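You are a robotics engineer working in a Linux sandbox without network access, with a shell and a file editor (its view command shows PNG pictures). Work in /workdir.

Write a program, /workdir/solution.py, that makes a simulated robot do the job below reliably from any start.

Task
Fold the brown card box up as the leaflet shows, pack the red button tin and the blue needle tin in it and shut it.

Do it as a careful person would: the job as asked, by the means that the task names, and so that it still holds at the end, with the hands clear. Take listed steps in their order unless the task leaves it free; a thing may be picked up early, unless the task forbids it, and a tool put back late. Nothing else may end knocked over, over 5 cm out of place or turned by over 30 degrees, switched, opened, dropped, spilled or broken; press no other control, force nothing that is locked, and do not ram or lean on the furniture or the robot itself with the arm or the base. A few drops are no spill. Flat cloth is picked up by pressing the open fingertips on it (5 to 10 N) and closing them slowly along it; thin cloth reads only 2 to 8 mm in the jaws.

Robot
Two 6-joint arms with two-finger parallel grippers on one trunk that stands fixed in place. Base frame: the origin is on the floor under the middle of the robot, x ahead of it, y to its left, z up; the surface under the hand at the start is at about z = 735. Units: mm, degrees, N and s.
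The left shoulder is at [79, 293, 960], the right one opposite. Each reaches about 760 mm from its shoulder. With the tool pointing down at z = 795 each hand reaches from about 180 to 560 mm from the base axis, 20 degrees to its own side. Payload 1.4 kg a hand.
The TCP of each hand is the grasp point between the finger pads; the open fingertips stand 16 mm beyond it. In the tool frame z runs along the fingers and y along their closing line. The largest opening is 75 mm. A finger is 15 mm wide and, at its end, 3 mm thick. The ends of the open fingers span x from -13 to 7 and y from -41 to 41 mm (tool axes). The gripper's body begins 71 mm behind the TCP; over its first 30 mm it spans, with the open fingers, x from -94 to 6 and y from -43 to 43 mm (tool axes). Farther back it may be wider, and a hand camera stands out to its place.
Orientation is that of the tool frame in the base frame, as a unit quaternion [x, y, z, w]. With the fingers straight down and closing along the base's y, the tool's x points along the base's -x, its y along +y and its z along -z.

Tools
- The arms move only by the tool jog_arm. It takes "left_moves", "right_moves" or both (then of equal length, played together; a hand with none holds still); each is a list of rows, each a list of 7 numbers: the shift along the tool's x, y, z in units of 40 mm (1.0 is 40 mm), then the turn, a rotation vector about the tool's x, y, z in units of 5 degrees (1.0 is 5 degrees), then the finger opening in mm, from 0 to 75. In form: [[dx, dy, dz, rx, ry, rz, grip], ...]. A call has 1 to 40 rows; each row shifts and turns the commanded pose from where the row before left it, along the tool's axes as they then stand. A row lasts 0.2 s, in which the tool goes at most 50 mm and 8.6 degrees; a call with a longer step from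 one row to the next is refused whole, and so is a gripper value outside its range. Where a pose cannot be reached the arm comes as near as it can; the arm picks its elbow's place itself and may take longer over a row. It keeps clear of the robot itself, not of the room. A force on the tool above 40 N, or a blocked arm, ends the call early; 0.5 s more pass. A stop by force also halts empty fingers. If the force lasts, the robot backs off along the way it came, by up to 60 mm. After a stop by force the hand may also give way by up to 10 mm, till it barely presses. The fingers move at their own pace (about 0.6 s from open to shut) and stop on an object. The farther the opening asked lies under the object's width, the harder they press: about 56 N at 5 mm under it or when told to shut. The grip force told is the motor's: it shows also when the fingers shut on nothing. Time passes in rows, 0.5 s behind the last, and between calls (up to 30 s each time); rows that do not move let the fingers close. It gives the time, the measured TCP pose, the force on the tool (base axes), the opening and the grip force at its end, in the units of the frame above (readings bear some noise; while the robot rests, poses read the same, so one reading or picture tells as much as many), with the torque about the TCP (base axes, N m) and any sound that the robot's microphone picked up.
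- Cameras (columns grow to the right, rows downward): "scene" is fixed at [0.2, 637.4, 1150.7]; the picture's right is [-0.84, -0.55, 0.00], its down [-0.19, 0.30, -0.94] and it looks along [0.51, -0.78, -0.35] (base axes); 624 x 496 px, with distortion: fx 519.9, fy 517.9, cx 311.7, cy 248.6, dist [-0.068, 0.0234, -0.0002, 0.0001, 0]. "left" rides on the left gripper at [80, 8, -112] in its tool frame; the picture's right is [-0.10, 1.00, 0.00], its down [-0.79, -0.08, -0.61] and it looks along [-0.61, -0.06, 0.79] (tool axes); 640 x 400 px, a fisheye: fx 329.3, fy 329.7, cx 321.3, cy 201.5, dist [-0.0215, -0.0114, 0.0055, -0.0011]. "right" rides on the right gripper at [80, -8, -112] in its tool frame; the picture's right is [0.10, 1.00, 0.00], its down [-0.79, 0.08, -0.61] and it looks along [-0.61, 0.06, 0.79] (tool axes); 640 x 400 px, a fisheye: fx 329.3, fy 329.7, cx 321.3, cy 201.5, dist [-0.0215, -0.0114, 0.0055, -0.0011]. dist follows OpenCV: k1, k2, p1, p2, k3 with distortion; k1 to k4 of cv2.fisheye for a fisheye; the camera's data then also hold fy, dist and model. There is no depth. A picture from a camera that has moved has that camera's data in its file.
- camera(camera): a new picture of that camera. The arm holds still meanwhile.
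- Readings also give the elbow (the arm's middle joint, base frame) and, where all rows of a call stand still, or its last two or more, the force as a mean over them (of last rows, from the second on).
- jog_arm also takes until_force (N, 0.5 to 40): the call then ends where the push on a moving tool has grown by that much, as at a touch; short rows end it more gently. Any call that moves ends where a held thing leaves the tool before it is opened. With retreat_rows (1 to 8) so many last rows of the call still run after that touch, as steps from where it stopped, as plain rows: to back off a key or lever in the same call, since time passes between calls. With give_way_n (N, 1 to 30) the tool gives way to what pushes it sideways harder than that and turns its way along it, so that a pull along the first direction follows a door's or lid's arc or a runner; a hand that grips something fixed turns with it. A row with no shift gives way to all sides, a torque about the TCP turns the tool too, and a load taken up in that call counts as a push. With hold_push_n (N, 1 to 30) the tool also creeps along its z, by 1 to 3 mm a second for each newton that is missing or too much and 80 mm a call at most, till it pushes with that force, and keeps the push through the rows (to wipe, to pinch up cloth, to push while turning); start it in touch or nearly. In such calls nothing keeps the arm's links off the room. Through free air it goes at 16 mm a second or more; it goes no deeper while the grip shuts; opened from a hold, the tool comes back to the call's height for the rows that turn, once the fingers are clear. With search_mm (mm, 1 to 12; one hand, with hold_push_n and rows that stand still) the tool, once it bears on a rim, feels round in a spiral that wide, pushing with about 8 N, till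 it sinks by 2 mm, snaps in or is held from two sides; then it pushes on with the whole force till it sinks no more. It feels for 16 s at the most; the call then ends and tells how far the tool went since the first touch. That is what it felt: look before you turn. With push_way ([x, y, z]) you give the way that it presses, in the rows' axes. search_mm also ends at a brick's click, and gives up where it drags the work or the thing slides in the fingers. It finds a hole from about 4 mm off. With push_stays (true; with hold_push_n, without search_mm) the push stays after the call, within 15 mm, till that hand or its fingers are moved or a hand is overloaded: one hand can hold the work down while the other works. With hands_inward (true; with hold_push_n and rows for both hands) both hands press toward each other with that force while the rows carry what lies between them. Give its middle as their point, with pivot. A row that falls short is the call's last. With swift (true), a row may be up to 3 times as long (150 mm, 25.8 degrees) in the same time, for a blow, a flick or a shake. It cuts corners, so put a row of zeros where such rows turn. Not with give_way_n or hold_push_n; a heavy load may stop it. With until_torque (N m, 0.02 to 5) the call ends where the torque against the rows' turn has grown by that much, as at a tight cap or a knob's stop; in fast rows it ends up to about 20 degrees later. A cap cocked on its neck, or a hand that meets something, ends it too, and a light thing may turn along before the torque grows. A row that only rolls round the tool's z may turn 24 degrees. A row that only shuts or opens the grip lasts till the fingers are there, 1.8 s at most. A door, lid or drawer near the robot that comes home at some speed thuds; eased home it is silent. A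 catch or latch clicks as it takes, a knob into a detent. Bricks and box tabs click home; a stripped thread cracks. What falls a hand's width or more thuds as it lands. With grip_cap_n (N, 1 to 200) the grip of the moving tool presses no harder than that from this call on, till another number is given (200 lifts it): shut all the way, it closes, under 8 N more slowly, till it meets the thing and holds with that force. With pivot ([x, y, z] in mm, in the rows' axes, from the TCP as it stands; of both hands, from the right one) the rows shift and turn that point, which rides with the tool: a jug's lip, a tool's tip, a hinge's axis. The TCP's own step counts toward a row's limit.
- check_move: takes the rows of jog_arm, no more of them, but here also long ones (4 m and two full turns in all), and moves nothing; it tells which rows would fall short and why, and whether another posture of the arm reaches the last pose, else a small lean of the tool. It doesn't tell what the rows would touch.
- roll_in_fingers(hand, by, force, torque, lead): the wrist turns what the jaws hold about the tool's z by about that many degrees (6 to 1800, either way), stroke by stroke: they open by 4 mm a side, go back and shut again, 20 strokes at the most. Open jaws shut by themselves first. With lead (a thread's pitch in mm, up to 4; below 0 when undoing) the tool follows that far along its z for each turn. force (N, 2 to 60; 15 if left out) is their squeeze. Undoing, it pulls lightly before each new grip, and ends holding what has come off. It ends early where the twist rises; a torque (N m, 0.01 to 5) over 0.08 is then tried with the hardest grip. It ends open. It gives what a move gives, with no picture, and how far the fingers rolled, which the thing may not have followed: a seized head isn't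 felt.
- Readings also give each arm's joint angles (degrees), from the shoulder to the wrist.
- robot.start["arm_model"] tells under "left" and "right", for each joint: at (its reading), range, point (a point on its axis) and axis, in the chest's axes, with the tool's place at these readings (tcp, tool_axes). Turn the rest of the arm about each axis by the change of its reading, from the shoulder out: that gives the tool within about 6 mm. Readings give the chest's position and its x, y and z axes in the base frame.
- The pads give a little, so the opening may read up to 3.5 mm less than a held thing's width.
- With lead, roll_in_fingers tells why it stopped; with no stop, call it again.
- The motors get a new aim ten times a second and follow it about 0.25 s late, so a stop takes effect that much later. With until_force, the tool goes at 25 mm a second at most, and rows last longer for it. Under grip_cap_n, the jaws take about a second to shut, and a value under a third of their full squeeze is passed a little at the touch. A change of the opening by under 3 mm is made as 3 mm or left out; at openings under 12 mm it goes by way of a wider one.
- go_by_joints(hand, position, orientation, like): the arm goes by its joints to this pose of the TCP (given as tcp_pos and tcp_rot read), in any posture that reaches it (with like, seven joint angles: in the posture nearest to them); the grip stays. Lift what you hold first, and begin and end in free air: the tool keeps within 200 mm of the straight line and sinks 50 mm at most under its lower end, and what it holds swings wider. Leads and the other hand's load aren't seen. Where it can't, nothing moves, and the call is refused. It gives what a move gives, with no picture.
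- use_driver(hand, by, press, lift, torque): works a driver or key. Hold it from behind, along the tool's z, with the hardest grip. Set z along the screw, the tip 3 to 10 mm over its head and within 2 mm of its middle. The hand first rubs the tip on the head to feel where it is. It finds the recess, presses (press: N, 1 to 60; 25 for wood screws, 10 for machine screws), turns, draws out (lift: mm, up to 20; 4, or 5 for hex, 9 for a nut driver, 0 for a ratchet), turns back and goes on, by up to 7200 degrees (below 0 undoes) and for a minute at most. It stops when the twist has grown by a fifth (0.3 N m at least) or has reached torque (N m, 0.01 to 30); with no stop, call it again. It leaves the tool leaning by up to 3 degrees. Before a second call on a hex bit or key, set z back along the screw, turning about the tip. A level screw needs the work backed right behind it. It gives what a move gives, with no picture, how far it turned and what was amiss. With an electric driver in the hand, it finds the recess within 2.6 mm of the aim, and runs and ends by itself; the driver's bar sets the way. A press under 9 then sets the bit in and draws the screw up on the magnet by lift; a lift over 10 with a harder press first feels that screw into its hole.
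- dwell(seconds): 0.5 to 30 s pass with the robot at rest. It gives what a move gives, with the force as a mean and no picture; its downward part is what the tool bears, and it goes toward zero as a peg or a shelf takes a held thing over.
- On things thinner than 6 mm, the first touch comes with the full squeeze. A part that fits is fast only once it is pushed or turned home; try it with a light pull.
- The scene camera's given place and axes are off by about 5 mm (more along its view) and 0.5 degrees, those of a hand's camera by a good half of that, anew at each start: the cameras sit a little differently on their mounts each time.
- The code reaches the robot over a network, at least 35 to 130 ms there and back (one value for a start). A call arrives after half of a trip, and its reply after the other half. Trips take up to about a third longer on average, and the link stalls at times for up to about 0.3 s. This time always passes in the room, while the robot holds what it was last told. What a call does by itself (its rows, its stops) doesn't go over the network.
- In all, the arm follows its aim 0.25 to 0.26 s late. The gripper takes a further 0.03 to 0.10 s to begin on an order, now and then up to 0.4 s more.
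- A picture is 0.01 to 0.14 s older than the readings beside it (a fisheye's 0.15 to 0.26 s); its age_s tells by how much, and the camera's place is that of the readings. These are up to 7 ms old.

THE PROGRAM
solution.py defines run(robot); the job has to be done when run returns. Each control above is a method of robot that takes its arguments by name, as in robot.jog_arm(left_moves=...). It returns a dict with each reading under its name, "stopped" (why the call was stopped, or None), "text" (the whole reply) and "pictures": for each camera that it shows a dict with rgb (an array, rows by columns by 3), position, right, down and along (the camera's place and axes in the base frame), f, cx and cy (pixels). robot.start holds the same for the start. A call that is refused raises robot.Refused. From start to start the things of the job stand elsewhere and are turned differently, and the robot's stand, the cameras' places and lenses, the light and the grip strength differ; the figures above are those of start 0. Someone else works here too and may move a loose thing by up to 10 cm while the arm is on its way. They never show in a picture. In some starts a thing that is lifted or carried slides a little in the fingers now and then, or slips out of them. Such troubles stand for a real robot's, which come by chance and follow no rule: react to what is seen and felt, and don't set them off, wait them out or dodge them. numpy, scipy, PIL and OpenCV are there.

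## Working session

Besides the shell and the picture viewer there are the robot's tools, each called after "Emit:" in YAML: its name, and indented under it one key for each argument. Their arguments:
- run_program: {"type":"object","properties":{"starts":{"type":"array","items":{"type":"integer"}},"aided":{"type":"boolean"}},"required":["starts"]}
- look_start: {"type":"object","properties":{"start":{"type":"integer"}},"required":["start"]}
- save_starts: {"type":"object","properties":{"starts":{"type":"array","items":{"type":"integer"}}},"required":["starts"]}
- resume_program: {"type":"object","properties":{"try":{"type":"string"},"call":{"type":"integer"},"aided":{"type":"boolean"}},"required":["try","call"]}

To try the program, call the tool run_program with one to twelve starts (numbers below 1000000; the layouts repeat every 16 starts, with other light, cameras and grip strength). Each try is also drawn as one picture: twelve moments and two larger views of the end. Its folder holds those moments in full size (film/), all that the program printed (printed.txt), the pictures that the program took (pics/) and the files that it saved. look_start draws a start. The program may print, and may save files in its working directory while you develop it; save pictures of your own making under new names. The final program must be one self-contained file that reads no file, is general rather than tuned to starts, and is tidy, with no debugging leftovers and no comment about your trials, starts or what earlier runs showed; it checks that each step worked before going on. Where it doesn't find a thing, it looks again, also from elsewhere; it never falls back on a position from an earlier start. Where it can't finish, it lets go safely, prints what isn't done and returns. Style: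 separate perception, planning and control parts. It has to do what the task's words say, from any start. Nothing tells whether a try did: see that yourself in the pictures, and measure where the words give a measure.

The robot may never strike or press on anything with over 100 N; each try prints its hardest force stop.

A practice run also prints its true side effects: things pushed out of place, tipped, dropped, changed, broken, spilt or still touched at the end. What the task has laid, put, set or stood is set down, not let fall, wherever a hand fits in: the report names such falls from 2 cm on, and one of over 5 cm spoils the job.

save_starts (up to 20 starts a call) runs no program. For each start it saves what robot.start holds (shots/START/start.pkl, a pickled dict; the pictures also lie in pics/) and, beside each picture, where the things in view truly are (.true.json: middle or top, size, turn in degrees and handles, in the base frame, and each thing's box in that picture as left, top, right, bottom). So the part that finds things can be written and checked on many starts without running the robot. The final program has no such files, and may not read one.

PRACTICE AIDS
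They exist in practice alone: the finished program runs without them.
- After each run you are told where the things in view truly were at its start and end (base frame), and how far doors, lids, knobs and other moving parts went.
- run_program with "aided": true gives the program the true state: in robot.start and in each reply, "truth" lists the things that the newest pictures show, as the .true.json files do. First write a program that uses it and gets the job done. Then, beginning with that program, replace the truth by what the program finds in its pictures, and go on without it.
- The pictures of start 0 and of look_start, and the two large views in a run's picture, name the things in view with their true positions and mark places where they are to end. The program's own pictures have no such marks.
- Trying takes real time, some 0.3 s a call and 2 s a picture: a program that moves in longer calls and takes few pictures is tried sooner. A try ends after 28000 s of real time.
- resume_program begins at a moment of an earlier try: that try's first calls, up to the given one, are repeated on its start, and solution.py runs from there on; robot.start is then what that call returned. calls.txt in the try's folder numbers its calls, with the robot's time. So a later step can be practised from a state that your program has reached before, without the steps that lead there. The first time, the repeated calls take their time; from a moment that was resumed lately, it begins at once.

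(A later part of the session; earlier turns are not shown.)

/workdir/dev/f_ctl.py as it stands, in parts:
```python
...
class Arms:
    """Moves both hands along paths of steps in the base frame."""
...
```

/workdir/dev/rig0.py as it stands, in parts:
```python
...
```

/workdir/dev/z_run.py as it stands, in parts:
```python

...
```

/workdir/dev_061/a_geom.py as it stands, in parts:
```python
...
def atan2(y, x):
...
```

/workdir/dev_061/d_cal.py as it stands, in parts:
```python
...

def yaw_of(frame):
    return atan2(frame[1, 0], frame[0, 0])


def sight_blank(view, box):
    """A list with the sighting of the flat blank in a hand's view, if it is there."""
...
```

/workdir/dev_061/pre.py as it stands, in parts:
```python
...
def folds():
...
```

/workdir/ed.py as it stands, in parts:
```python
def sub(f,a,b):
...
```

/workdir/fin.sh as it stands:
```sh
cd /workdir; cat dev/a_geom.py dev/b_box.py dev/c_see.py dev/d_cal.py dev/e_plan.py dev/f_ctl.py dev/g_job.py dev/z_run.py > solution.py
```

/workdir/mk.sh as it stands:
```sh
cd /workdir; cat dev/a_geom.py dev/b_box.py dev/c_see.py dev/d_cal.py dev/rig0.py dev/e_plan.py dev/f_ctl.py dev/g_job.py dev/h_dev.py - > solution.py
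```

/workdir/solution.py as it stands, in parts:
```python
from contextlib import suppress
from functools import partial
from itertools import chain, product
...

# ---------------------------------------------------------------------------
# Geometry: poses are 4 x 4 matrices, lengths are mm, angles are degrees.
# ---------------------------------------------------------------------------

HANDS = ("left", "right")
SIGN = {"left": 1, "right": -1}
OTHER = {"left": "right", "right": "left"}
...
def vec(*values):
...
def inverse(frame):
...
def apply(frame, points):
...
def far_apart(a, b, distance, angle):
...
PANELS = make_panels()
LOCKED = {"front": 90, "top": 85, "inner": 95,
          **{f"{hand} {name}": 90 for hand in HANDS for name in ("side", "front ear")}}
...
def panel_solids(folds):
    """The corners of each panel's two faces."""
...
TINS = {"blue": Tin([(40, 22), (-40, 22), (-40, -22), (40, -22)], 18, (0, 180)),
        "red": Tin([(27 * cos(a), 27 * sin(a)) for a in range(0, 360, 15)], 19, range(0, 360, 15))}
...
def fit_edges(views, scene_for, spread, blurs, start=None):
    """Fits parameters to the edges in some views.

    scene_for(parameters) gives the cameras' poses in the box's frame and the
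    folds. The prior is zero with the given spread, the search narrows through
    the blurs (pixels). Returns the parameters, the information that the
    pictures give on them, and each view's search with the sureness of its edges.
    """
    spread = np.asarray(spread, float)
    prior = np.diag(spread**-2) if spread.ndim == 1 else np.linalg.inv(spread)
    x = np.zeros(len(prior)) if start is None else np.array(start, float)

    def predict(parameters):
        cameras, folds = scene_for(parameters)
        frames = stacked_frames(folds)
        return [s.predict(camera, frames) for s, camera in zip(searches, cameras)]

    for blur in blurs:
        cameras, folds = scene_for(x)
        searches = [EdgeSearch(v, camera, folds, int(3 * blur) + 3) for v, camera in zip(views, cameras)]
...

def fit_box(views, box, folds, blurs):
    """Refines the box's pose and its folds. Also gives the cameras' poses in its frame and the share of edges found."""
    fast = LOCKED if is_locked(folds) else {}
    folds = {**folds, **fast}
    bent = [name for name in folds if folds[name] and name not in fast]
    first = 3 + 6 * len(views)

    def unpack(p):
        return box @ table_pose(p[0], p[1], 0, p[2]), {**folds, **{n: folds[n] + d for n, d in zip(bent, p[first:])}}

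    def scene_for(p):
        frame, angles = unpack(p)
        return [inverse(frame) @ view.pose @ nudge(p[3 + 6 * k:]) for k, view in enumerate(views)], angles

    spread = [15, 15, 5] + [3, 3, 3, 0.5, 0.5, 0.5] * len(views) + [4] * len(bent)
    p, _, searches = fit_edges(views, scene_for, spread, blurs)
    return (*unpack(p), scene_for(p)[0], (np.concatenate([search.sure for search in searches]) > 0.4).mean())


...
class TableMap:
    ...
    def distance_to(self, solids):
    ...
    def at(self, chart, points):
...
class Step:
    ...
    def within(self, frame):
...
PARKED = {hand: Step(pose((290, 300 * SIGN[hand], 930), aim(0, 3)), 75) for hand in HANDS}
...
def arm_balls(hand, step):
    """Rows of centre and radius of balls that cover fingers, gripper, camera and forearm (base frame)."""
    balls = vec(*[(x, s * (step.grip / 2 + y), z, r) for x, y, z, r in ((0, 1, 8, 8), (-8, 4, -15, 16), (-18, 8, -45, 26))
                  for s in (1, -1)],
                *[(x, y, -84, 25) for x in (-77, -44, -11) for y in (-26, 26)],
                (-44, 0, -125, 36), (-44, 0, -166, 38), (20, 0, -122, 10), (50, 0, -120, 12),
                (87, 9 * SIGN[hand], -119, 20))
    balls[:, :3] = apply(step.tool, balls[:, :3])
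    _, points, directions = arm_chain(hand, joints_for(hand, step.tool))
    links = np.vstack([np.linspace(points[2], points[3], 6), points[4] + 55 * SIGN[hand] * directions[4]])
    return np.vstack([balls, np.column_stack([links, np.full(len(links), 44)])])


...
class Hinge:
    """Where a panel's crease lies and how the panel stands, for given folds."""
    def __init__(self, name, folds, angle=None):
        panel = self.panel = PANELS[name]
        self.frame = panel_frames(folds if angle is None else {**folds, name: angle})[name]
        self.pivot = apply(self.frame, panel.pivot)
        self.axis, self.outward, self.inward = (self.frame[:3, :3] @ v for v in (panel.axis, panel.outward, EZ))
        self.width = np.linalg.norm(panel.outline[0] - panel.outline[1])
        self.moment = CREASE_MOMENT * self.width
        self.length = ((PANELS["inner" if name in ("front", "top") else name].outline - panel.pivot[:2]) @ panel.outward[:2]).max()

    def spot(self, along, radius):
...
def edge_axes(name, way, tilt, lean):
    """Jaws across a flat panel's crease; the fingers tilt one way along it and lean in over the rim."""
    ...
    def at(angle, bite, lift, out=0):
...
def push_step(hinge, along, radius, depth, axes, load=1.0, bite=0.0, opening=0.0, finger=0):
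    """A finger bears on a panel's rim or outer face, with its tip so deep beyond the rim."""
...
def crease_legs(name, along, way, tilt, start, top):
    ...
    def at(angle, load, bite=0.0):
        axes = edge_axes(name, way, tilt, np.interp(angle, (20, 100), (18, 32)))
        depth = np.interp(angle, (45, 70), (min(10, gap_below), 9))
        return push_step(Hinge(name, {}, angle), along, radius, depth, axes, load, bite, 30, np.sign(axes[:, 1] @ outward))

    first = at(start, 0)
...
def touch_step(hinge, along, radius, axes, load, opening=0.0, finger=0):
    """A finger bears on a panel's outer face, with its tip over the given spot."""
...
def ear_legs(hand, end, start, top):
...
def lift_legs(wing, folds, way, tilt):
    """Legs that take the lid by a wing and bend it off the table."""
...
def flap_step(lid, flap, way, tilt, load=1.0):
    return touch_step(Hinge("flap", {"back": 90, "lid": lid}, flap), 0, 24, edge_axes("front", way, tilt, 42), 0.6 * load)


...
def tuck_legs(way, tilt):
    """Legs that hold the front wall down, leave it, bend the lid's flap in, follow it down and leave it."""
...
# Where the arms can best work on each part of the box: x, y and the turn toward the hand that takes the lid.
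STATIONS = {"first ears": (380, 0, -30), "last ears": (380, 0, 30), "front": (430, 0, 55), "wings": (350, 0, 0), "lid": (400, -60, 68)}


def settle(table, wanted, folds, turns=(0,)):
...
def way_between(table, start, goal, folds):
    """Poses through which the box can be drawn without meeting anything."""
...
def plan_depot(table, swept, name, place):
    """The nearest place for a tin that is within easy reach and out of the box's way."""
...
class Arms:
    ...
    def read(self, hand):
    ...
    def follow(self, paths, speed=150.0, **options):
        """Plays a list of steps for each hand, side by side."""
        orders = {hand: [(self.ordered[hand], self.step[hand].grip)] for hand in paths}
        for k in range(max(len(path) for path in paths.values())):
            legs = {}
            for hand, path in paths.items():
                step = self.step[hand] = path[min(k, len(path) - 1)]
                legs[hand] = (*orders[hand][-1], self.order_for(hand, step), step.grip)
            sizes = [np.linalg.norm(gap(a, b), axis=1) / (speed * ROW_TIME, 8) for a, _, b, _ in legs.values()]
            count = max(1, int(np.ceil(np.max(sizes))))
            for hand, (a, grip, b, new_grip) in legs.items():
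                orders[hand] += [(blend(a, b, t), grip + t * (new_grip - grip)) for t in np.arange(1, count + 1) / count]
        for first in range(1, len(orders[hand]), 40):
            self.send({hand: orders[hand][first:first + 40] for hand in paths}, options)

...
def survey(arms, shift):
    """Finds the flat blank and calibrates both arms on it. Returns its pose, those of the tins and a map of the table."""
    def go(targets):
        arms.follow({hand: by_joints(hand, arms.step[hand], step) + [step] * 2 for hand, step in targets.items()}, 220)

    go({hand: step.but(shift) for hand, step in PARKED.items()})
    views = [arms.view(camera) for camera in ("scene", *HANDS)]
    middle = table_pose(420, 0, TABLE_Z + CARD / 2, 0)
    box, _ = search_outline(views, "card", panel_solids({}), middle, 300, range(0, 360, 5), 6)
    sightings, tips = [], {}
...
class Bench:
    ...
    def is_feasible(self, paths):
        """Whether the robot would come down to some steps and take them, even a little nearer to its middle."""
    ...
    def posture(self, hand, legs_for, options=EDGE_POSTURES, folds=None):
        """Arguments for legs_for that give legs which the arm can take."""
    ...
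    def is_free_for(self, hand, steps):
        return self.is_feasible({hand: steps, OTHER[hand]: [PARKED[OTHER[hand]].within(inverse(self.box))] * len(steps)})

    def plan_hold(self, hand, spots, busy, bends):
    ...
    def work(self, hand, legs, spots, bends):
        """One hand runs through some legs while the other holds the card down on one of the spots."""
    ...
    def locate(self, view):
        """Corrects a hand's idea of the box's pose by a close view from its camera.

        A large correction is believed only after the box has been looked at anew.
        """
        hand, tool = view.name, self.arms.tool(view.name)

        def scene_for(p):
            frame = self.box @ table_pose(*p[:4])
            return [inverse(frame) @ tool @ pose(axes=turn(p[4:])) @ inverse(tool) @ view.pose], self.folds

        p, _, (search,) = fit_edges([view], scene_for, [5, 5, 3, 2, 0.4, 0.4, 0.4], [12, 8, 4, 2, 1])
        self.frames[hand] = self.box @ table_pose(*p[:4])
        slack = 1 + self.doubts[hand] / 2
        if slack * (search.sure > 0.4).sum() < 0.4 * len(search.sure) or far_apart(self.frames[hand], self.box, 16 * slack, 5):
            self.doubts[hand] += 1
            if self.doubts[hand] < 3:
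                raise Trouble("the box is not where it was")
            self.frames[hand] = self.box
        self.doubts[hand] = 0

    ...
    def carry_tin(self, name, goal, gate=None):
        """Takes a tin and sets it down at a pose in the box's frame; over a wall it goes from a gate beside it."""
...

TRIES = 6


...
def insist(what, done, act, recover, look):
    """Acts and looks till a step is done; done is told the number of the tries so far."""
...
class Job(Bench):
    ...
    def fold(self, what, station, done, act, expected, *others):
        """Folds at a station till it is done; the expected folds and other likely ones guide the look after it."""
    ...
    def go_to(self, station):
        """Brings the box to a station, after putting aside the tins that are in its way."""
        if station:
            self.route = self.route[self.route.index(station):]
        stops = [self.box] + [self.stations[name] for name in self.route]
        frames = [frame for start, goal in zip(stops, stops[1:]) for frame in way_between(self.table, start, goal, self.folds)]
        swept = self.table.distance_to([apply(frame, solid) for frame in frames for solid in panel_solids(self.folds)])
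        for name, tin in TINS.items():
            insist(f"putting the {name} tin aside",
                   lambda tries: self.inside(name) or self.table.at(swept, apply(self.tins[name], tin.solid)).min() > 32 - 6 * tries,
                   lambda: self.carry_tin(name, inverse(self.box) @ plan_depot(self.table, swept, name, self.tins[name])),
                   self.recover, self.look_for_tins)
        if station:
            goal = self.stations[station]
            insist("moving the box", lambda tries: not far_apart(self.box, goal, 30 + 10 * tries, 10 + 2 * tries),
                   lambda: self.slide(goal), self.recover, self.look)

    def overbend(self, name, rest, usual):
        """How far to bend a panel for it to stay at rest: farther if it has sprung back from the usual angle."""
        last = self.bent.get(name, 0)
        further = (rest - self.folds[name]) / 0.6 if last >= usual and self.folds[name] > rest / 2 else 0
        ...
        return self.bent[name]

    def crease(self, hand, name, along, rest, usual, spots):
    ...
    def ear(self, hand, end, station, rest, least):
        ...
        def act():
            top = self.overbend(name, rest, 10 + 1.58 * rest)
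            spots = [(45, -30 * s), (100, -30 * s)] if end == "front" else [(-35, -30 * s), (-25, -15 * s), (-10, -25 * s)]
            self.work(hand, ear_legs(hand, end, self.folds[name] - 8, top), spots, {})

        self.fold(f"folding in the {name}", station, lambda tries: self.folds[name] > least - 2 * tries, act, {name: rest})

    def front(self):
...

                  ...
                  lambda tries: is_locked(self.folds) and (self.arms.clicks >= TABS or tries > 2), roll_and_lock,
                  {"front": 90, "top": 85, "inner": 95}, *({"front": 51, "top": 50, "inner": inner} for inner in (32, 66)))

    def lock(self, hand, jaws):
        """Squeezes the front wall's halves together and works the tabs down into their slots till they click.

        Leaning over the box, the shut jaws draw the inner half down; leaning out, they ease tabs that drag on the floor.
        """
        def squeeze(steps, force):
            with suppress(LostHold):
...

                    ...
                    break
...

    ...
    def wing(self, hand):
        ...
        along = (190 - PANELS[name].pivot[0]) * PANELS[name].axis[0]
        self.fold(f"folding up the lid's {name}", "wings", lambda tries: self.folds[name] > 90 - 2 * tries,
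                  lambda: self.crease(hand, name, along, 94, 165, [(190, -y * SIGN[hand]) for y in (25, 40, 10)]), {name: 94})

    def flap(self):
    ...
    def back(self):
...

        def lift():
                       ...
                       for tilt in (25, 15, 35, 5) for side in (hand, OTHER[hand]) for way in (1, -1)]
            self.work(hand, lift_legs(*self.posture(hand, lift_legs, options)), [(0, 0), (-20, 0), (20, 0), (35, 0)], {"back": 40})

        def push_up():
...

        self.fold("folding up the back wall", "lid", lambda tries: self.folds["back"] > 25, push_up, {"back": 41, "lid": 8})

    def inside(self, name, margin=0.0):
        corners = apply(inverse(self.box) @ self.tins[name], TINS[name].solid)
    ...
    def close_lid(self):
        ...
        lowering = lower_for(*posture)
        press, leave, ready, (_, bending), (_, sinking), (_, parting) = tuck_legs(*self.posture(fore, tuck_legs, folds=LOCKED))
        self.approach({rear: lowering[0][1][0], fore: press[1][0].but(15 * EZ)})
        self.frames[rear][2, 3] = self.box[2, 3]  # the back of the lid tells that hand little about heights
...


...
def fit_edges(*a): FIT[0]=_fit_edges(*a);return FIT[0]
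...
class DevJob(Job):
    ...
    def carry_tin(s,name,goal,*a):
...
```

```bash
cd /workdir && cat ed.py && grep -n "start=" dev/*.py | head; grep -n "\.height" dev/[a-h]_*.py dev/z_run.py | grep -v table.height | head; sh fin.sh; awk 'length>120 {print FILENAME": "FNR": "length}' dev/[a-g]_*.py dev/z_run.py; python3 -m pyflakes solution.py 2>&1 | head; python3 -m pycodestyle --max-line-length=125 solution.py 2>&1 | head
```

```text
def sub(f,a,b):
    f=dict(a='a_geom',b='b_box',c='c_see',d='d_cal',e='e_plan',f='f_ctl',g='g_job',h='h_dev').get(f,f);f=f'/workdir/dev/{f}.py'
    s=open(f).read();assert s.count(a)==1,(f,a,s.count(a));open(f,'w').write(s.replace(a,b))
def between(f,a,z,b):
    f=dict(a='a_geom',b='b_box',c='c_see',d='d_cal',e='e_plan',f='f_ctl',g='g_job',h='h_dev').get(f,f);f=f'/workdir/dev/{f}.py'
    s=open(f).read();assert s.count(a)==1,(f,a,s.count(a));i=s.index(a);j=s.index(z,i+1) if z else len(s);open(f,'w').write(s[:i]+b+s[j:])
dev/c_see.py:266:def fit_edges(views, scene_for, spread, blurs, start=None):
dev/dry.py:8:    start=pickle.load(open(f'/workdir/shots/{S}/start.pkl','rb'))
dev/fake.py:2:class R: start=pickle.load(open('/workdir/shots/1/start.pkl','rb'))
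dev/h_dev.py:5:    def __init__(s,r): s.r=r; s.start=r.start; s.Refused=r.Refused; s.n=0; s.checks=0; s.last=r.start; s.truth=r.start.get('truth'); s.folds={}; s.things={}; s.note()
dev/pre.py:4:    def __init__(s,r,n0=0): s.r=r; s.start=r.start; s.Refused=r.Refused; s.n=n0; s.log=[]; s.last=r.start; s.truth=r.start.get('truth')
dev/t14.py:5:        start=pickle.load(open(f'shots/{s}/start.pkl','rb'))
dev/b_box.py:102:        self.width, self.height = 2 * self.solid[:, 1].max(), height
dev/d_cal.py:162:        self.height = height
dev/e_plan.py: 119: 122
dev/e_plan.py: 187: 131
dev/e_plan.py: 241: 123
dev/e_plan.py: 402: 122
dev/e_plan.py: 470: 135
dev/f_ctl.py: 75: 121
dev/f_ctl.py: 155: 122
dev/g_job.py: 49: 121
dev/g_job.py: 145: 127
dev/g_job.py: 366: 127
dev/g_job.py: 370: 133
dev/g_job.py: 371: 122
dev/g_job.py: 405: 123
dev/g_job.py: 408: 123
dev/g_job.py: 439: 123
dev/g_job.py: 444: 121
dev/g_job.py: 490: 126
dev/g_job.py: 503: 131
dev/g_job.py: 512: 124
dev/g_job.py: 551: 127
python3.13: No module named pyflakes
python3.13: No module named pycodestyle
```

```bash
cd /workdir && cat dev/h_dev.py dev/dry.py o.sh
```

```text
import pickle, time, os, sys, contextlib, traceback, copy
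def ab(k): return ''.join(w[0] for w in k.split()) if ' ' in k else k
class Tap:
    """dev wrapper: counts calls, keeps truth"""
    def __init__(s,r): s.r=r; s.start=r.start; s.Refused=r.Refused; s.n=0; s.checks=0; s.last=r.start; s.truth=r.start.get('truth'); s.folds={}; s.things={}; s.note()
    def note(s):
        if s.truth: s.folds.update(truth_state(s.truth)[1]); s.things.update({t['name']:t for t in s.truth})
    def __getattr__(s,name):
        def f(**kw):
            if name=='check_move':
                o=s.r.check_move(**kw);s.checks+=1;s.n+=COUNT_CHECKS
                if 'short' in o['text']: print('  NO',s.n,o['text'][:130].replace('\n',' '))
                return o
            s.n+=1
            o=getattr(s.r,name)(**kw); s.truth=o.get('truth',s.truth); s.note()
            if name!='camera':
                s.last=o
                extra=[l[:150] for l in o['text'].split('\n') if l and not l.startswith(('clock','left_','right_','chest','left joints allow','right joints allow')) and 'stops so far' not in l]
                if extra: print('!!',s.n,extra)
            return o
        return f
J=None;STATES={};LOG=[];STAGE=0
def save():
    STATES[robot.n]=copy.deepcopy(dict(stage=STAGE,job={k:v for k,v in vars(J).items() if k not in('arms','table','hold')},hold={h:vars(s) for h,s in J.hold.items()},
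        arms={k:getattr(J.arms,k) for k in('ordered','sag','table_tints','clicks')},err={h:J.arms.models[h].errors for h in HANDS},step={h:vars(J.arms.step[h]) for h in HANDS}));STATES['table']=vars(J.table)
def restore(A,name):
    global STAGE
    d,n=name.split('/');S=pickle.load(open('/workdir/runs/'+d+'/states.pkl','rb'));st=S[int(n)];robot.n=int(n);STAGE=st['stage']
    vars(A).update(st['arms']);A.models={h:ArmModel(h,st['err'][h]) for h in HANDS};A.step={h:Step(**st['step'][h]) for h in HANDS}
    T=TableMap.__new__(TableMap);vars(T).update(S['table']);J=DevJob(A,st['job']['box'],st['job']['tins'],T);vars(J).update(st['job']);J.hold={h:Step(**s) for h,s in st['hold'].items()}
    return J
def say(*hands):
    A=J.arms;out=''
    for h in hands:
        s=A.step[h];I=inverse(J.frames[h]);p=apply(I@A.tool(h),s.point)
        out+=f"{h[0]} {p} e{p-apply(I,s.tip)} F{np.round(A.force(h)@J.box[:3,:3]).astype(int)} "+(f'w{A.opening(h)}/{A.reading[h+"_finger_force"]}N ' if abs(A.opening(h)-s.grip)>1 else '')
    print('    ',robot.n,' '.join(out.split()),brief(robot.truth or []))
def log(kind,views,**k):
    LOG.append(dict(kind=kind,n=robot.n,stage=STAGE,views=[{a:(np.uint8(x) if a=='clear' else x) for a,x in vars(v).items() if a!='smooth'} for v in views],true=dict(robot.folds),things=dict(robot.things),**k))
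def truly(): t=robot.things.get('brown card box');return '<%d %d y%d>'%(*t['centre'][:2],t['yaw']+90) if t else ''
_read_box=read_box
def read_box(views,box,folds,guesses):
    log('look',views,box=box,folds=dict(folds),guesses=[dict(g) for g in guesses]);t=time.process_time()
    B,F,q=_read_box(views,box,folds,guesses);T=robot.folds
    show=[k for k in F if k in guesses[0] or abs(F[k]-T.get(k,F[k]))>5 or abs(F[k]-folds[k])>5]
    print(f'LOOK {robot.n} t{robot.last["clock"]:.0f} [{B[0,3]:.0f} {B[1,3]:.0f} y{yaw_of(B):.0f}]{truly()} q{q:.2f}',*[f'{ab(k)}={F[k]:.0f}'+(f'/{T[k]:.0f}' if k in T else '') for k in show])
    if TRUTH: F.update({k:v*(abs(v)>1) for k,v in T.items()})
    return B,F,q
_fit_edges=fit_edges;FIT=[0]
def fit_edges(*a): FIT[0]=_fit_edges(*a);return FIT[0]
_find_tin=find_tin
def find_tin(views,name,near,reach):
    if len(views)<8: log('tin',views,name=name,near=near,reach=reach)
    P,f=_find_tin(views,name,near,reach);t=robot.things.get({'red':'red button tin','blue':'blue needle tin'}[name])
    print(f'  tin {robot.n} {name} {P[:2,3]} y{yaw_of(P):.0f} fit {f:.2f}',t and (t['centre'],t['yaw'],t['tilt']) or '');return P,f
class DevJob(Job):
    split=99
    def move(s,paths,speed,**o):
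        for k in range(0,max(map(len,paths.values())),s.split):
            Job.move(s,{h:p[k:k+s.split] for h,p in paths.items()},speed,**o);say(*[h for h in paths if h not in s.hold]);save()
    def plan_hold(s,hand,spots,busy,bends):
        h=Job.plan_hold(s,hand,spots,busy,bends)
        print(f'  plan {OTHER[hand][0]} ease {s.ease(OTHER[hand],busy):.0f} z{busy[0].tool[:3,2]}; hold {h.tip[:2]} ease {s.ease(hand,[h]):.0f} apart {room_between(s.balls(hand,[h]),s.balls(OTHER[hand],busy)):.0f} card {room_to_card(s.balls(hand,[h]),s.box,{**s.folds,**bends}):.0f} fing {min(finger_room(h,s.folds),finger_room(h,{**s.folds,**bends})):.0f} z{h.tool[:3,2]}');return h
    def approach(s,steps):
        if DRY: print('  descent',STAGE,{h:round(min(finger_room(t.but(z*EZ),s.folds) for z in range(0,200,4)),0) for h,t in steps.items()})
        Job.approach(s,steps)
    def locate(s,view):
        if DRY: s.frames[view]=s.box;return
        log('locate',[view],box=s.box,folds=dict(s.folds),tool=s.arms.tool(view.name))
        try: Job.locate(s,view)
        finally: p,_,(S,)=FIT[0];print('  locate',robot.n,view.name[0],p[:4],f'{(S.sure>.4).sum()}/{len(S.sure)}')
    def look(s,*a):
        if DRY:
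            s.overview(np.zeros(3),0);s.arms.clicks+=STAGE>5;print('LOOK',robot.n,round(robot.last['clock']),s.box[:2,3],round(yaw_of(s.box)));return []
        v=Job.look(s,*a);save();return v
    def look_for_tins(s):
        if DRY: return
        Job.look_for_tins(s);save();print('TINS',robot.n)
    def haul(s,name,hand,t):
        f=s.arms.follow
        def g(p,*a,**k): print('  haul',*[x.tip.round() for x in p[hand][1:-1:2]]);return f(p,*a,**k)
        s.arms.follow=g
        try: Job.haul(s,name,hand,t)
        finally: del s.arms.follow
    def carry_tin(s,name,goal,*a):
        print('  carry',name,apply(s.box,goal[:3,3]));Job.carry_tin(s,name,goal,*a)
        if DRY: s.tins[name]=s.box@goal
def stages(last=99):
    global STAGE
    print('stations',J.lid_hand,[(k,v[:2,3],round(yaw_of(v))) for k,v in J.stations.items()])
    for STAGE,f in list(enumerate(J.stages()))[STAGE:last+1]: f()
    print('DONE')
def main(): stages()
def run(r):
    global J,robot
    t=time.time()
    with open('out.txt','w') as fh, contextlib.redirect_stdout(fh):
        try:
            robot=Tap(r); A=Arms(robot)
            J=restore(A,RESUME) if RESUME else DevJob(A,*survey(A,np.zeros(3)));save()
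            main()
        except Exception: print(traceback.format_exc(-3))
        print('real %.0f cpu %.0f checks %d'%(time.time()-t,time.process_time(),robot.checks))
    pickle.dump(LOG,open('log.pkl','wb'));pickle.dump(STATES,open('states.pkl','wb'))
COUNT_CHECKS=1;RESUME=None;DRY=False;TRUTH=False
# runs solution.py against a perfect fake robot to catch errors and print plan margins: dry.py start
import os,pickle,sys
os.makedirs('/tmp/dry',exist_ok=True);os.chdir('/tmp/dry')
exec(compile(open('/workdir/solution.py').read(),'solution.py','exec'));DRY=True
S=int(sys.argv[1])
class Fake:
    Refused=KeyError;t=0
    start=pickle.load(open(f'/workdir/shots/{S}/start.pkl','rb'))
    def reply(s):
        o=dict(s.start,clock=s.t,stopped=None,text='heard: click' if STAGE==6 else '',truth=[])
        for h in HANDS:
            T=J.arms.ordered[h];o[h+'_tcp_pos']=T[:3,3];o[h+'_tcp_rot']=Rotation.from_matrix(T[:3,:3]).as_quat();o[h+'_gripper_width']=8 if STAGE==6 else W[0]
        return o
    def jog_arm(s,**k): s.t+=.5+.2*len(k.get('left_moves') or k['right_moves']);return s.reply()
    def check_move(s,**k): return dict(text='')
    def dwell(s,seconds): s.t+=seconds;return s.reply()
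_send=Arms.send;W=[0]
def send(s,orders,o):
    for h,p in orders.items():
        m=min(p,key=lambda e:joint_margin(h,e[0]))[0]
        if joint_margin(h,m)<1: print('  MARGIN',robot.n,h,joints_for(h,m))
    P={h:[arm_balls(h,Step(*e)) for e in orders.get(h) or [(s.ordered[h],s.step[h].grip)]*len(p)] for h in HANDS}
    r=min(map(room_between,*P.values()));f=min(room_to_furniture(b,J.table) for h in HANDS for b in P[h])
    if min(r,f)<8: print('  CLOSE',robot.n,round(r),round(f))
    _send(s,orders,o)
def find_tin(v,name,*a): W[0]=TINS[name].width;return J.tins[name],1
def survey(A,_):
    B,L=pickle.load(open(f'/workdir/runs/044_start{S}/views.pkl','rb'));V=[]
    for d in L: v=View.__new__(View);vars(v).update(d);v.smooth=cv2.blur(v.rgb,(3,3));V.append(v)
    z=B[2,3]-1.5;T={n:_find_tin(V,n,(420,0,z),480)[0] for n in TINS};A.step=dict(PARKED);A.ordered={h:PARKED[h].tool for h in HANDS}
    return B,T,TableMap(V,z,[apply(B,q) for q in panel_solids({})]+[apply(T[n],1.3*TINS[n].solid) for n in T])
Arms.send=send;Arms.view=lambda s,c:c;say=lambda *h:None
run(Fake());print(''.join(l for l in open('out.txt') if 'click' not in l))
# o.sh run_start [from to]: summary, or detail between calls
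f=/workdir/runs/$1/out.txt
if [ -z "$2" ]; then grep -v '^    \|^  locate\|^  plan\|^  tin\|^stations\|^  File\|^Traceback\|^TINS' $f | tr -s " " | sed "s,top=85[^ ]* inner=95[^ ]* *,," | cut -c1-140
else awk -v a=$2 -v b=$3 '{n=($1~/^[0-9]+$/)?$1:(($2~/^[0-9]+$/)?$2:n)} n+0>=a&&n+0<=b' $f | grep -v " tin " | tr -s " " | sed "s,top=85[^ ]* inner=95[^ ]* *,," | cut -c1-170; fi
```

```bash
cd /workdir && cp -r dev dev_062 && cat > /tmp/e.py <<'EOF'
exec(open('/workdir/ed.py').read())
sub('a','from contextlib import suppress\n','''"""Folds a mailer box up from its flat blank, packs two tins in it and shuts it.

The parts are: geometry and models, perception, planning, control, and the job.
One hand holds the card down while the other bends a panel far enough for it to
stay where it belongs. After each step both hand cameras read the box anew, and a
step that has not worked is done again.
"""

from contextlib import suppress
''')
sub('b','self.width, self.height = 2 * self.solid[:, 1].max(), height','self.width = 2 * self.solid[:, 1].max()')
sub('c','def fit_edges(views, scene_for, spread, blurs, start=None):','def fit_edges(views, scene_for, spread, blurs):')
sub('c','''    spread = np.asarray(spread, float)
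    prior = np.diag(spread**-2) if spread.ndim == 1 else np.linalg.inv(spread)
    x = np.zeros(len(prior)) if start is None else np.array(start, float)
''','''    prior = np.diag(vec(*spread) ** -2)
    x = np.zeros(len(prior))
''')
sub('d','\n\n\n\ndef fit_box','\n\n\ndef fit_box')
sub('d','''    """Refines the box's pose and its folds. Also gives the cameras' poses in its frame and the share of edges found."""''',
'''    """Refines the box's pose and folds. Also gives the cameras' poses in its frame and the share of edges found."""''')
sub('e','''    balls = vec(*[(x, s * (step.grip / 2 + y), z, r) for x, y, z, r in ((0, 1, 8, 8), (-8, 4, -15, 16), (-18, 8, -45, 26))
                  for s in (1, -1)],
''','''    finger = (0, 1, 8, 8), (-8, 4, -15, 16), (-18, 8, -45, 26)
    balls = vec(*[(x, s * (step.grip / 2 + y), z, r) for x, y, z, r in finger for s in (1, -1)],
''')
sub('e','''        self.length = ((PANELS["inner" if name in ("front", "top") else name].outline - panel.pivot[:2]) @ panel.outward[:2]).max()
''','''        outermost = PANELS["inner" if name in ("front", "top") else name]
        self.length = ((outermost.outline - panel.pivot[:2]) @ panel.outward[:2]).max()
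''')
sub('e','''        return push_step(Hinge(name, {}, angle), along, radius, depth, axes, load, bite, 30, np.sign(axes[:, 1] @ outward))
''','''        finger = np.sign(axes[:, 1] @ outward)
        return push_step(Hinge(name, {}, angle), along, radius, depth, axes, load, bite, 30, finger)
''')
sub('e','''    return touch_step(Hinge("flap", {"back": 90, "lid": lid}, flap), 0, 24, edge_axes("front", way, tilt, 42), 0.6 * load)
''','''    hinge = Hinge("flap", {"back": 90, "lid": lid}, flap)
    return touch_step(hinge, 0, 24, edge_axes("front", way, tilt, 42), 0.6 * load)
''')
sub('e','''STATIONS = {"first ears": (380, 0, -30), "last ears": (380, 0, 30), "front": (430, 0, 55), "wings": (350, 0, 0), "lid": (400, -60, 68)}
''','''STATIONS = {"first ears": (380, 0, -30), "last ears": (380, 0, 30), "front": (430, 0, 55),
            "wings": (350, 0, 0), "lid": (400, -60, 68)}
''')
sub('f','''            count = max(1, int(np.ceil(np.max(sizes))))
''','''            shares = np.linspace(0, 1, 1 + max(1, int(np.ceil(np.max(sizes)))))[1:]
''')
sub('f','for t in np.arange(1, count + 1) / count]','for t in shares]')
sub('f','''    """Finds the flat blank and calibrates both arms on it. Returns its pose, those of the tins and a map of the table."""''',
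'''    """Finds the flat blank and calibrates both arms on it. Returns its pose, the tins' poses and a map of the table."""''')
sub('g','''        return self.is_feasible({hand: steps, OTHER[hand]: [PARKED[OTHER[hand]].within(inverse(self.box))] * len(steps)})
''','''        parked = PARKED[OTHER[hand]].within(inverse(self.box))
        return self.is_feasible({hand: steps, OTHER[hand]: [parked] * len(steps)})
''')
sub('g','''        if slack * (search.sure > 0.4).sum() < 0.4 * len(search.sure) or far_apart(self.frames[hand], self.box, 16 * slack, 5):
''','''        faint = slack * (search.sure > 0.4).sum() < 0.4 * len(search.sure)
        if faint or far_apart(self.frames[hand], self.box, 16 * slack, 5):
''')
sub('g','''        frames = [frame for start, goal in zip(stops, stops[1:]) for frame in way_between(self.table, start, goal, self.folds)]
        swept = self.table.distance_to([apply(frame, solid) for frame in frames for solid in panel_solids(self.folds)])
        for name, tin in TINS.items():
            insist(f"putting the {name} tin aside",
                   lambda tries: self.inside(name) or self.table.at(swept, apply(self.tins[name], tin.solid)).min() > 32 - 6 * tries,
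                   lambda: self.carry_tin(name, inverse(self.box) @ plan_depot(self.table, swept, name, self.tins[name])),
                   self.recover, self.look_for_tins)
''','''        frames = chain(*(way_between(self.table, start, goal, self.folds) for start, goal in zip(stops, stops[1:])))
        swept = self.table.distance_to([apply(frame, solid) for frame in frames for solid in panel_solids(self.folds)])
        for name in TINS:
            self.put_aside(name, swept)
''')
sub('g','''    def overbend(self, name, rest, usual):
''','''    def put_aside(self, name, swept):
        """Sees that a tin lies clear of the box's way; swept is a chart of the distances from that way."""
        def is_clear(tries):
            distance = self.table.at(swept, apply(self.tins[name], TINS[name].solid)).min()
            return self.inside(name) or distance > 32 - 6 * tries

        def act():
            self.carry_tin(name, inverse(self.box) @ plan_depot(self.table, swept, name, self.tins[name]))

        insist(f"putting the {name} tin aside", is_clear, act, self.recover, self.look_for_tins)

    def overbend(self, name, rest, usual):
''')
sub('g','''            spots = [(45, -30 * s), (100, -30 * s)] if end == "front" else [(-35, -30 * s), (-25, -15 * s), (-10, -25 * s)]
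            self.work(hand, ear_legs(hand, end, self.folds[name] - 8, top), spots, {})

        self.fold(f"folding in the {name}", station, lambda tries: self.folds[name] > least - 2 * tries, act, {name: rest})
''','''            spots = {"front": [(45, 30), (100, 30)], "back": [(-35, 30), (-25, 15), (-10, 25)]}[end]
            self.work(hand, ear_legs(hand, end, self.folds[name] - 8, top), [(x, -s * y) for x, y in spots], {})

        self.fold(f"folding in the {name}", station, lambda tries: self.folds[name] > least - 2 * tries, act,
                  {name: rest})
''')
sub('g','''                  {"front": 90, "top": 85, "inner": 95}, *({"front": 51, "top": 50, "inner": inner} for inner in (32, 66)))
''','''                  {"front": 90, "top": 85, "inner": 95},
                  *({"front": 51, "top": 50, "inner": inner} for inner in (32, 66)))
''')
sub('g','''        Leaning over the box, the shut jaws draw the inner half down; leaning out, they ease tabs that drag on the floor.
''','''        Leaning over the box, the shut jaws draw the inner half down; leaning out, they ease tabs that drag on the
        floor.
''')
sub('g','''        self.fold(f"folding up the lid's {name}", "wings", lambda tries: self.folds[name] > 90 - 2 * tries,
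                  lambda: self.crease(hand, name, along, 94, 165, [(190, -y * SIGN[hand]) for y in (25, 40, 10)]), {name: 94})
''','''        spots = [(190, -y * SIGN[hand]) for y in (25, 40, 10)]
        self.fold(f"folding up the lid's {name}", "wings", lambda tries: self.folds[name] > 90 - 2 * tries,
                  lambda: self.crease(hand, name, along, 94, 165, spots), {name: 94})
''')
sub('g','''            self.work(hand, lift_legs(*self.posture(hand, lift_legs, options)), [(0, 0), (-20, 0), (20, 0), (35, 0)], {"back": 40})
''','''            spots = [(0, 0), (-20, 0), (20, 0), (35, 0)]
            self.work(hand, lift_legs(*self.posture(hand, lift_legs, options)), spots, {"back": 40})
''')
sub('g','''        self.fold("folding up the back wall", "lid", lambda tries: self.folds["back"] > 25, push_up, {"back": 41, "lid": 8})
''','''        self.fold("folding up the back wall", "lid", lambda tries: self.folds["back"] > 25, push_up,
                  {"back": 41, "lid": 8})
''')
sub('g','''        press, leave, ready, (_, bending), (_, sinking), (_, parting) = tuck_legs(*self.posture(fore, tuck_legs, folds=LOCKED))
''','''        tucking = tuck_legs(*self.posture(fore, tuck_legs, folds=LOCKED))
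        press, leave, ready, (_, bending), (_, sinking), (_, parting) = tucking
''')
sub('g','''TRIES = 6
''','''# ---------------------------------------------------------------------------
# The job
# ---------------------------------------------------------------------------

TRIES = 6
''')
import glob,re
for f in sorted(glob.glob('/workdir/dev/[a-g]_*.py')):
    s=open(f).read().strip('\n');open(f,'w').write(s+'\n\n\n')
f='/workdir/dev/z_run.py';s=open(f).read().strip('\n');open(f,'w').write(s+'\n')
EOF
python3 /tmp/e.py && sh fin.sh && awk 'length>120 {print FILENAME": "FNR": "length}' dev/[a-g]_*.py dev/z_run.py
cat > /tmp/unused.py <<'EOF'
import ast,re,collections
src=open('/workdir/solution.py').read();t=ast.parse(src)
names=collections.Counter(re.findall(r'[A-Za-z_][A-Za-z_0-9]*',src))
for n in ast.walk(t):
    if isinstance(n,(ast.FunctionDef,ast.ClassDef)) and names[n.name]<2: print('unused def',n.name)
    if isinstance(n,ast.FunctionDef):
        loads={m.id for m in ast.walk(n) if isinstance(m,ast.Name) and isinstance(m.ctx,ast.Load)}
        for a in n.args.args:
            if a.arg not in loads and a.arg!='self': print('unused arg',n.name,a.arg)
        for m in ast.walk(n):
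            if isinstance(m,ast.Name) and isinstance(m.ctx,ast.Store) and m.id not in loads and m.id!='_': print('unused var',n.name,m.id)
    if isinstance(n,ast.Attribute) and isinstance(n.ctx,ast.Store) and not any(isinstance(m,ast.Attribute) and m.attr==n.attr and isinstance(m.ctx,ast.Load) for m in ast.walk(t)): print('unused attr',n.attr)
for n in t.body:
    if isinstance(n,ast.Assign):
        for m in ast.walk(n.targets[0]):
            if isinstance(m,ast.Name) and names[m.id]<2: print('unused const',m.id)
print(len(src.splitlines()),'lines', '\n\n\n\n' in src)
EOF
python3 /tmp/unused.py
sh mk.sh </dev/null; (python3 dev/dry.py 2 | tail -12) ; sh fin.sh
```

```text
unused def yaw_of
unused def run
2116 lines False
  descent 6 {'left': np.float64(114.0), 'right': np.float64(14.0)}
  CLOSE 276 58 7
locking the front wall: the finger has slipped off the front wall
LOOK 287 436 [430.   0.] -55
Traceback (most recent call last):
  File "solution.py", line 1977, in front
  File "solution.py", line 1890, in fold
  File "solution.py", line 1853, in insist
Unfinished: locking the front wall

real 27 cpu 27 checks 71
```

```bash
cd /workdir && cat > /tmp/e.py <<'EOF'
exec(open('/workdir/ed.py').read())
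sub('d','''def yaw_of(frame):
    return atan2(frame[1, 0], frame[0, 0])


''','')
s=open('/workdir/dev/rig0.py').read();open('/workdir/dev/rig0.py','w').write('def yaw_of(frame): return atan2(frame[1, 0], frame[0, 0])\n'+s)
s=open('/workdir/dev/dry.py').read();open('/workdir/dev/dry.py','w').write(s.replace('Arms.send=send;','Arms.send=send;Arms.lag=lambda s,h:0;'))
EOF
python3 /tmp/e.py; sh mk.sh </dev/null; (python3 dev/dry.py 2 | tail -8) ; sh fin.sh; python3 /tmp/unused.py; for s in 18 30 24 20 25 27; do grep -B1 -m1 -n "w[0-9.]*/2[0-9]" runs/061_start$s/out.txt | head -0; done; grep -n "lag(" dev/*.py
```

```text
  haul [ 290. -260.  766.] [ 277. -180.  766.] [ 277. -113.  766.] [276. -42. 766.] [269.  24. 766.]
  descent 16 {'right': np.float64(24.0), 'left': np.float64(16.0)}
LOOK 414 658 [400.  60.] -68
  descent 16 {'left': np.float64(19.0)}
LOOK 426 675 [400.  60.] -68
DONE
real 33 cpu 34 checks 85

unused def run
2112 lines False
dev/f_ctl.py:47:    def lag(self, hand):
dev/g_job.py:448:            if self.arms.lag(hand) > 22:
```

```bash
cd /workdir && python3 - <<'EOF'
# lag at the end of the roll in earlier good runs: the line just before the first squeeze of the lock
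import re,glob
for f in sorted(glob.glob('runs/06[1]_start*/out.txt')+glob.glob('runs/05[69]_start*/out.txt')):
    L=open(f).read().splitlines()
    for i,l in enumerate(L):
        if re.search(r'/2\d(\.\d)?N',l) and 'top=' in l and re.search(r'\[ ?-[67]\d',l):
            print(f[5:16],' '.join(L[i-1].split())[:130]);break
EOF
```

```text
056_start17 256 l [-53. 40.5 20.3] e[-8.5 0.5 -0.9] F[-1 -2 3] w41.2/1.3N inner=48 ls=90 rs=90 top=97
056_start18 219 l [-50.9 42. 22.2] e[-6.5 2. 0.9] F[3 1 4] inner=47 ls=90 rs=90 top=97
056_start29 323 l [-50.6 41.7 21.9] e[-6.1 1.7 0.7] F[4 1 4] inner=46 ls=90 rs=90 top=97
056_start30 354 l [-63. 35.1 17.1] e[-18.5 -4.9 -4.2] F[-5 -2 1] w40.8/0.1N front=0 inner=35 top=73
059_start16 256 l [-50.6 41.1 22.1] e[-6.1 1.1 0.8] F[-2 -1 4] inner=44 rs=90 top=97
059_start18 248 l [-49.9 40.7 22.7] e[-5.5 0.7 1.4] F[0 1 5] w40.7/0.9N inner=47 ls=90 rs=90 top=97
059_start21 233 l [-49.2 41.3 22. ] e[-4.7 1.3 0.8] F[2 1 3] inner=53 rs=90 top=89
059_start24 219 l [-47. 42.9 22.9] e[-2.5 2.9 1.7] F[2 0 4] w40.6/1.6N inner=59 top=78
059_start26 241 l [-49.6 41. 21.9] e[-5.2 1. 0.7] F[2 1 3] w40.8/1.3N inner=44 rs=90 top=95
059_start30 241 l [-49.1 40.2 21. ] e[-4.6 0.2 -0.2] F[ 3 -1 4] front=88 inner=50 rs=90 top=93
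061_start18 295 l [-49.8 41.4 22.5] e[-5.4 1.4 1.2] F[3 0 5] w40.7/0.8N inner=47 ls=90 rs=90 top=97
061_start20 276 l [-48. 42.3 22.1] e[-3.5 2.3 0.9] F[4 2 4] inner=63 rs=90 top=80
061_start24 259 l [-48.2 42.2 21.8] e[-3.8 2.2 0.6] F[-1 -1 4] w40.7/1.5N inner=64 rs=90 top=76
061_start27 333 l [-50.7 40.1 23.1] e[-6.2 0.1 1.9] F[2 0 5] w41.0/0.8N inner=44 ls=90 rs=90 top=97
061_start30 285 l [-48.5 40.7 22. ] e[-4.1 0.7 0.8] F[4 1 3] w41.2/0.6N inner=58 rs=90 top=82
```

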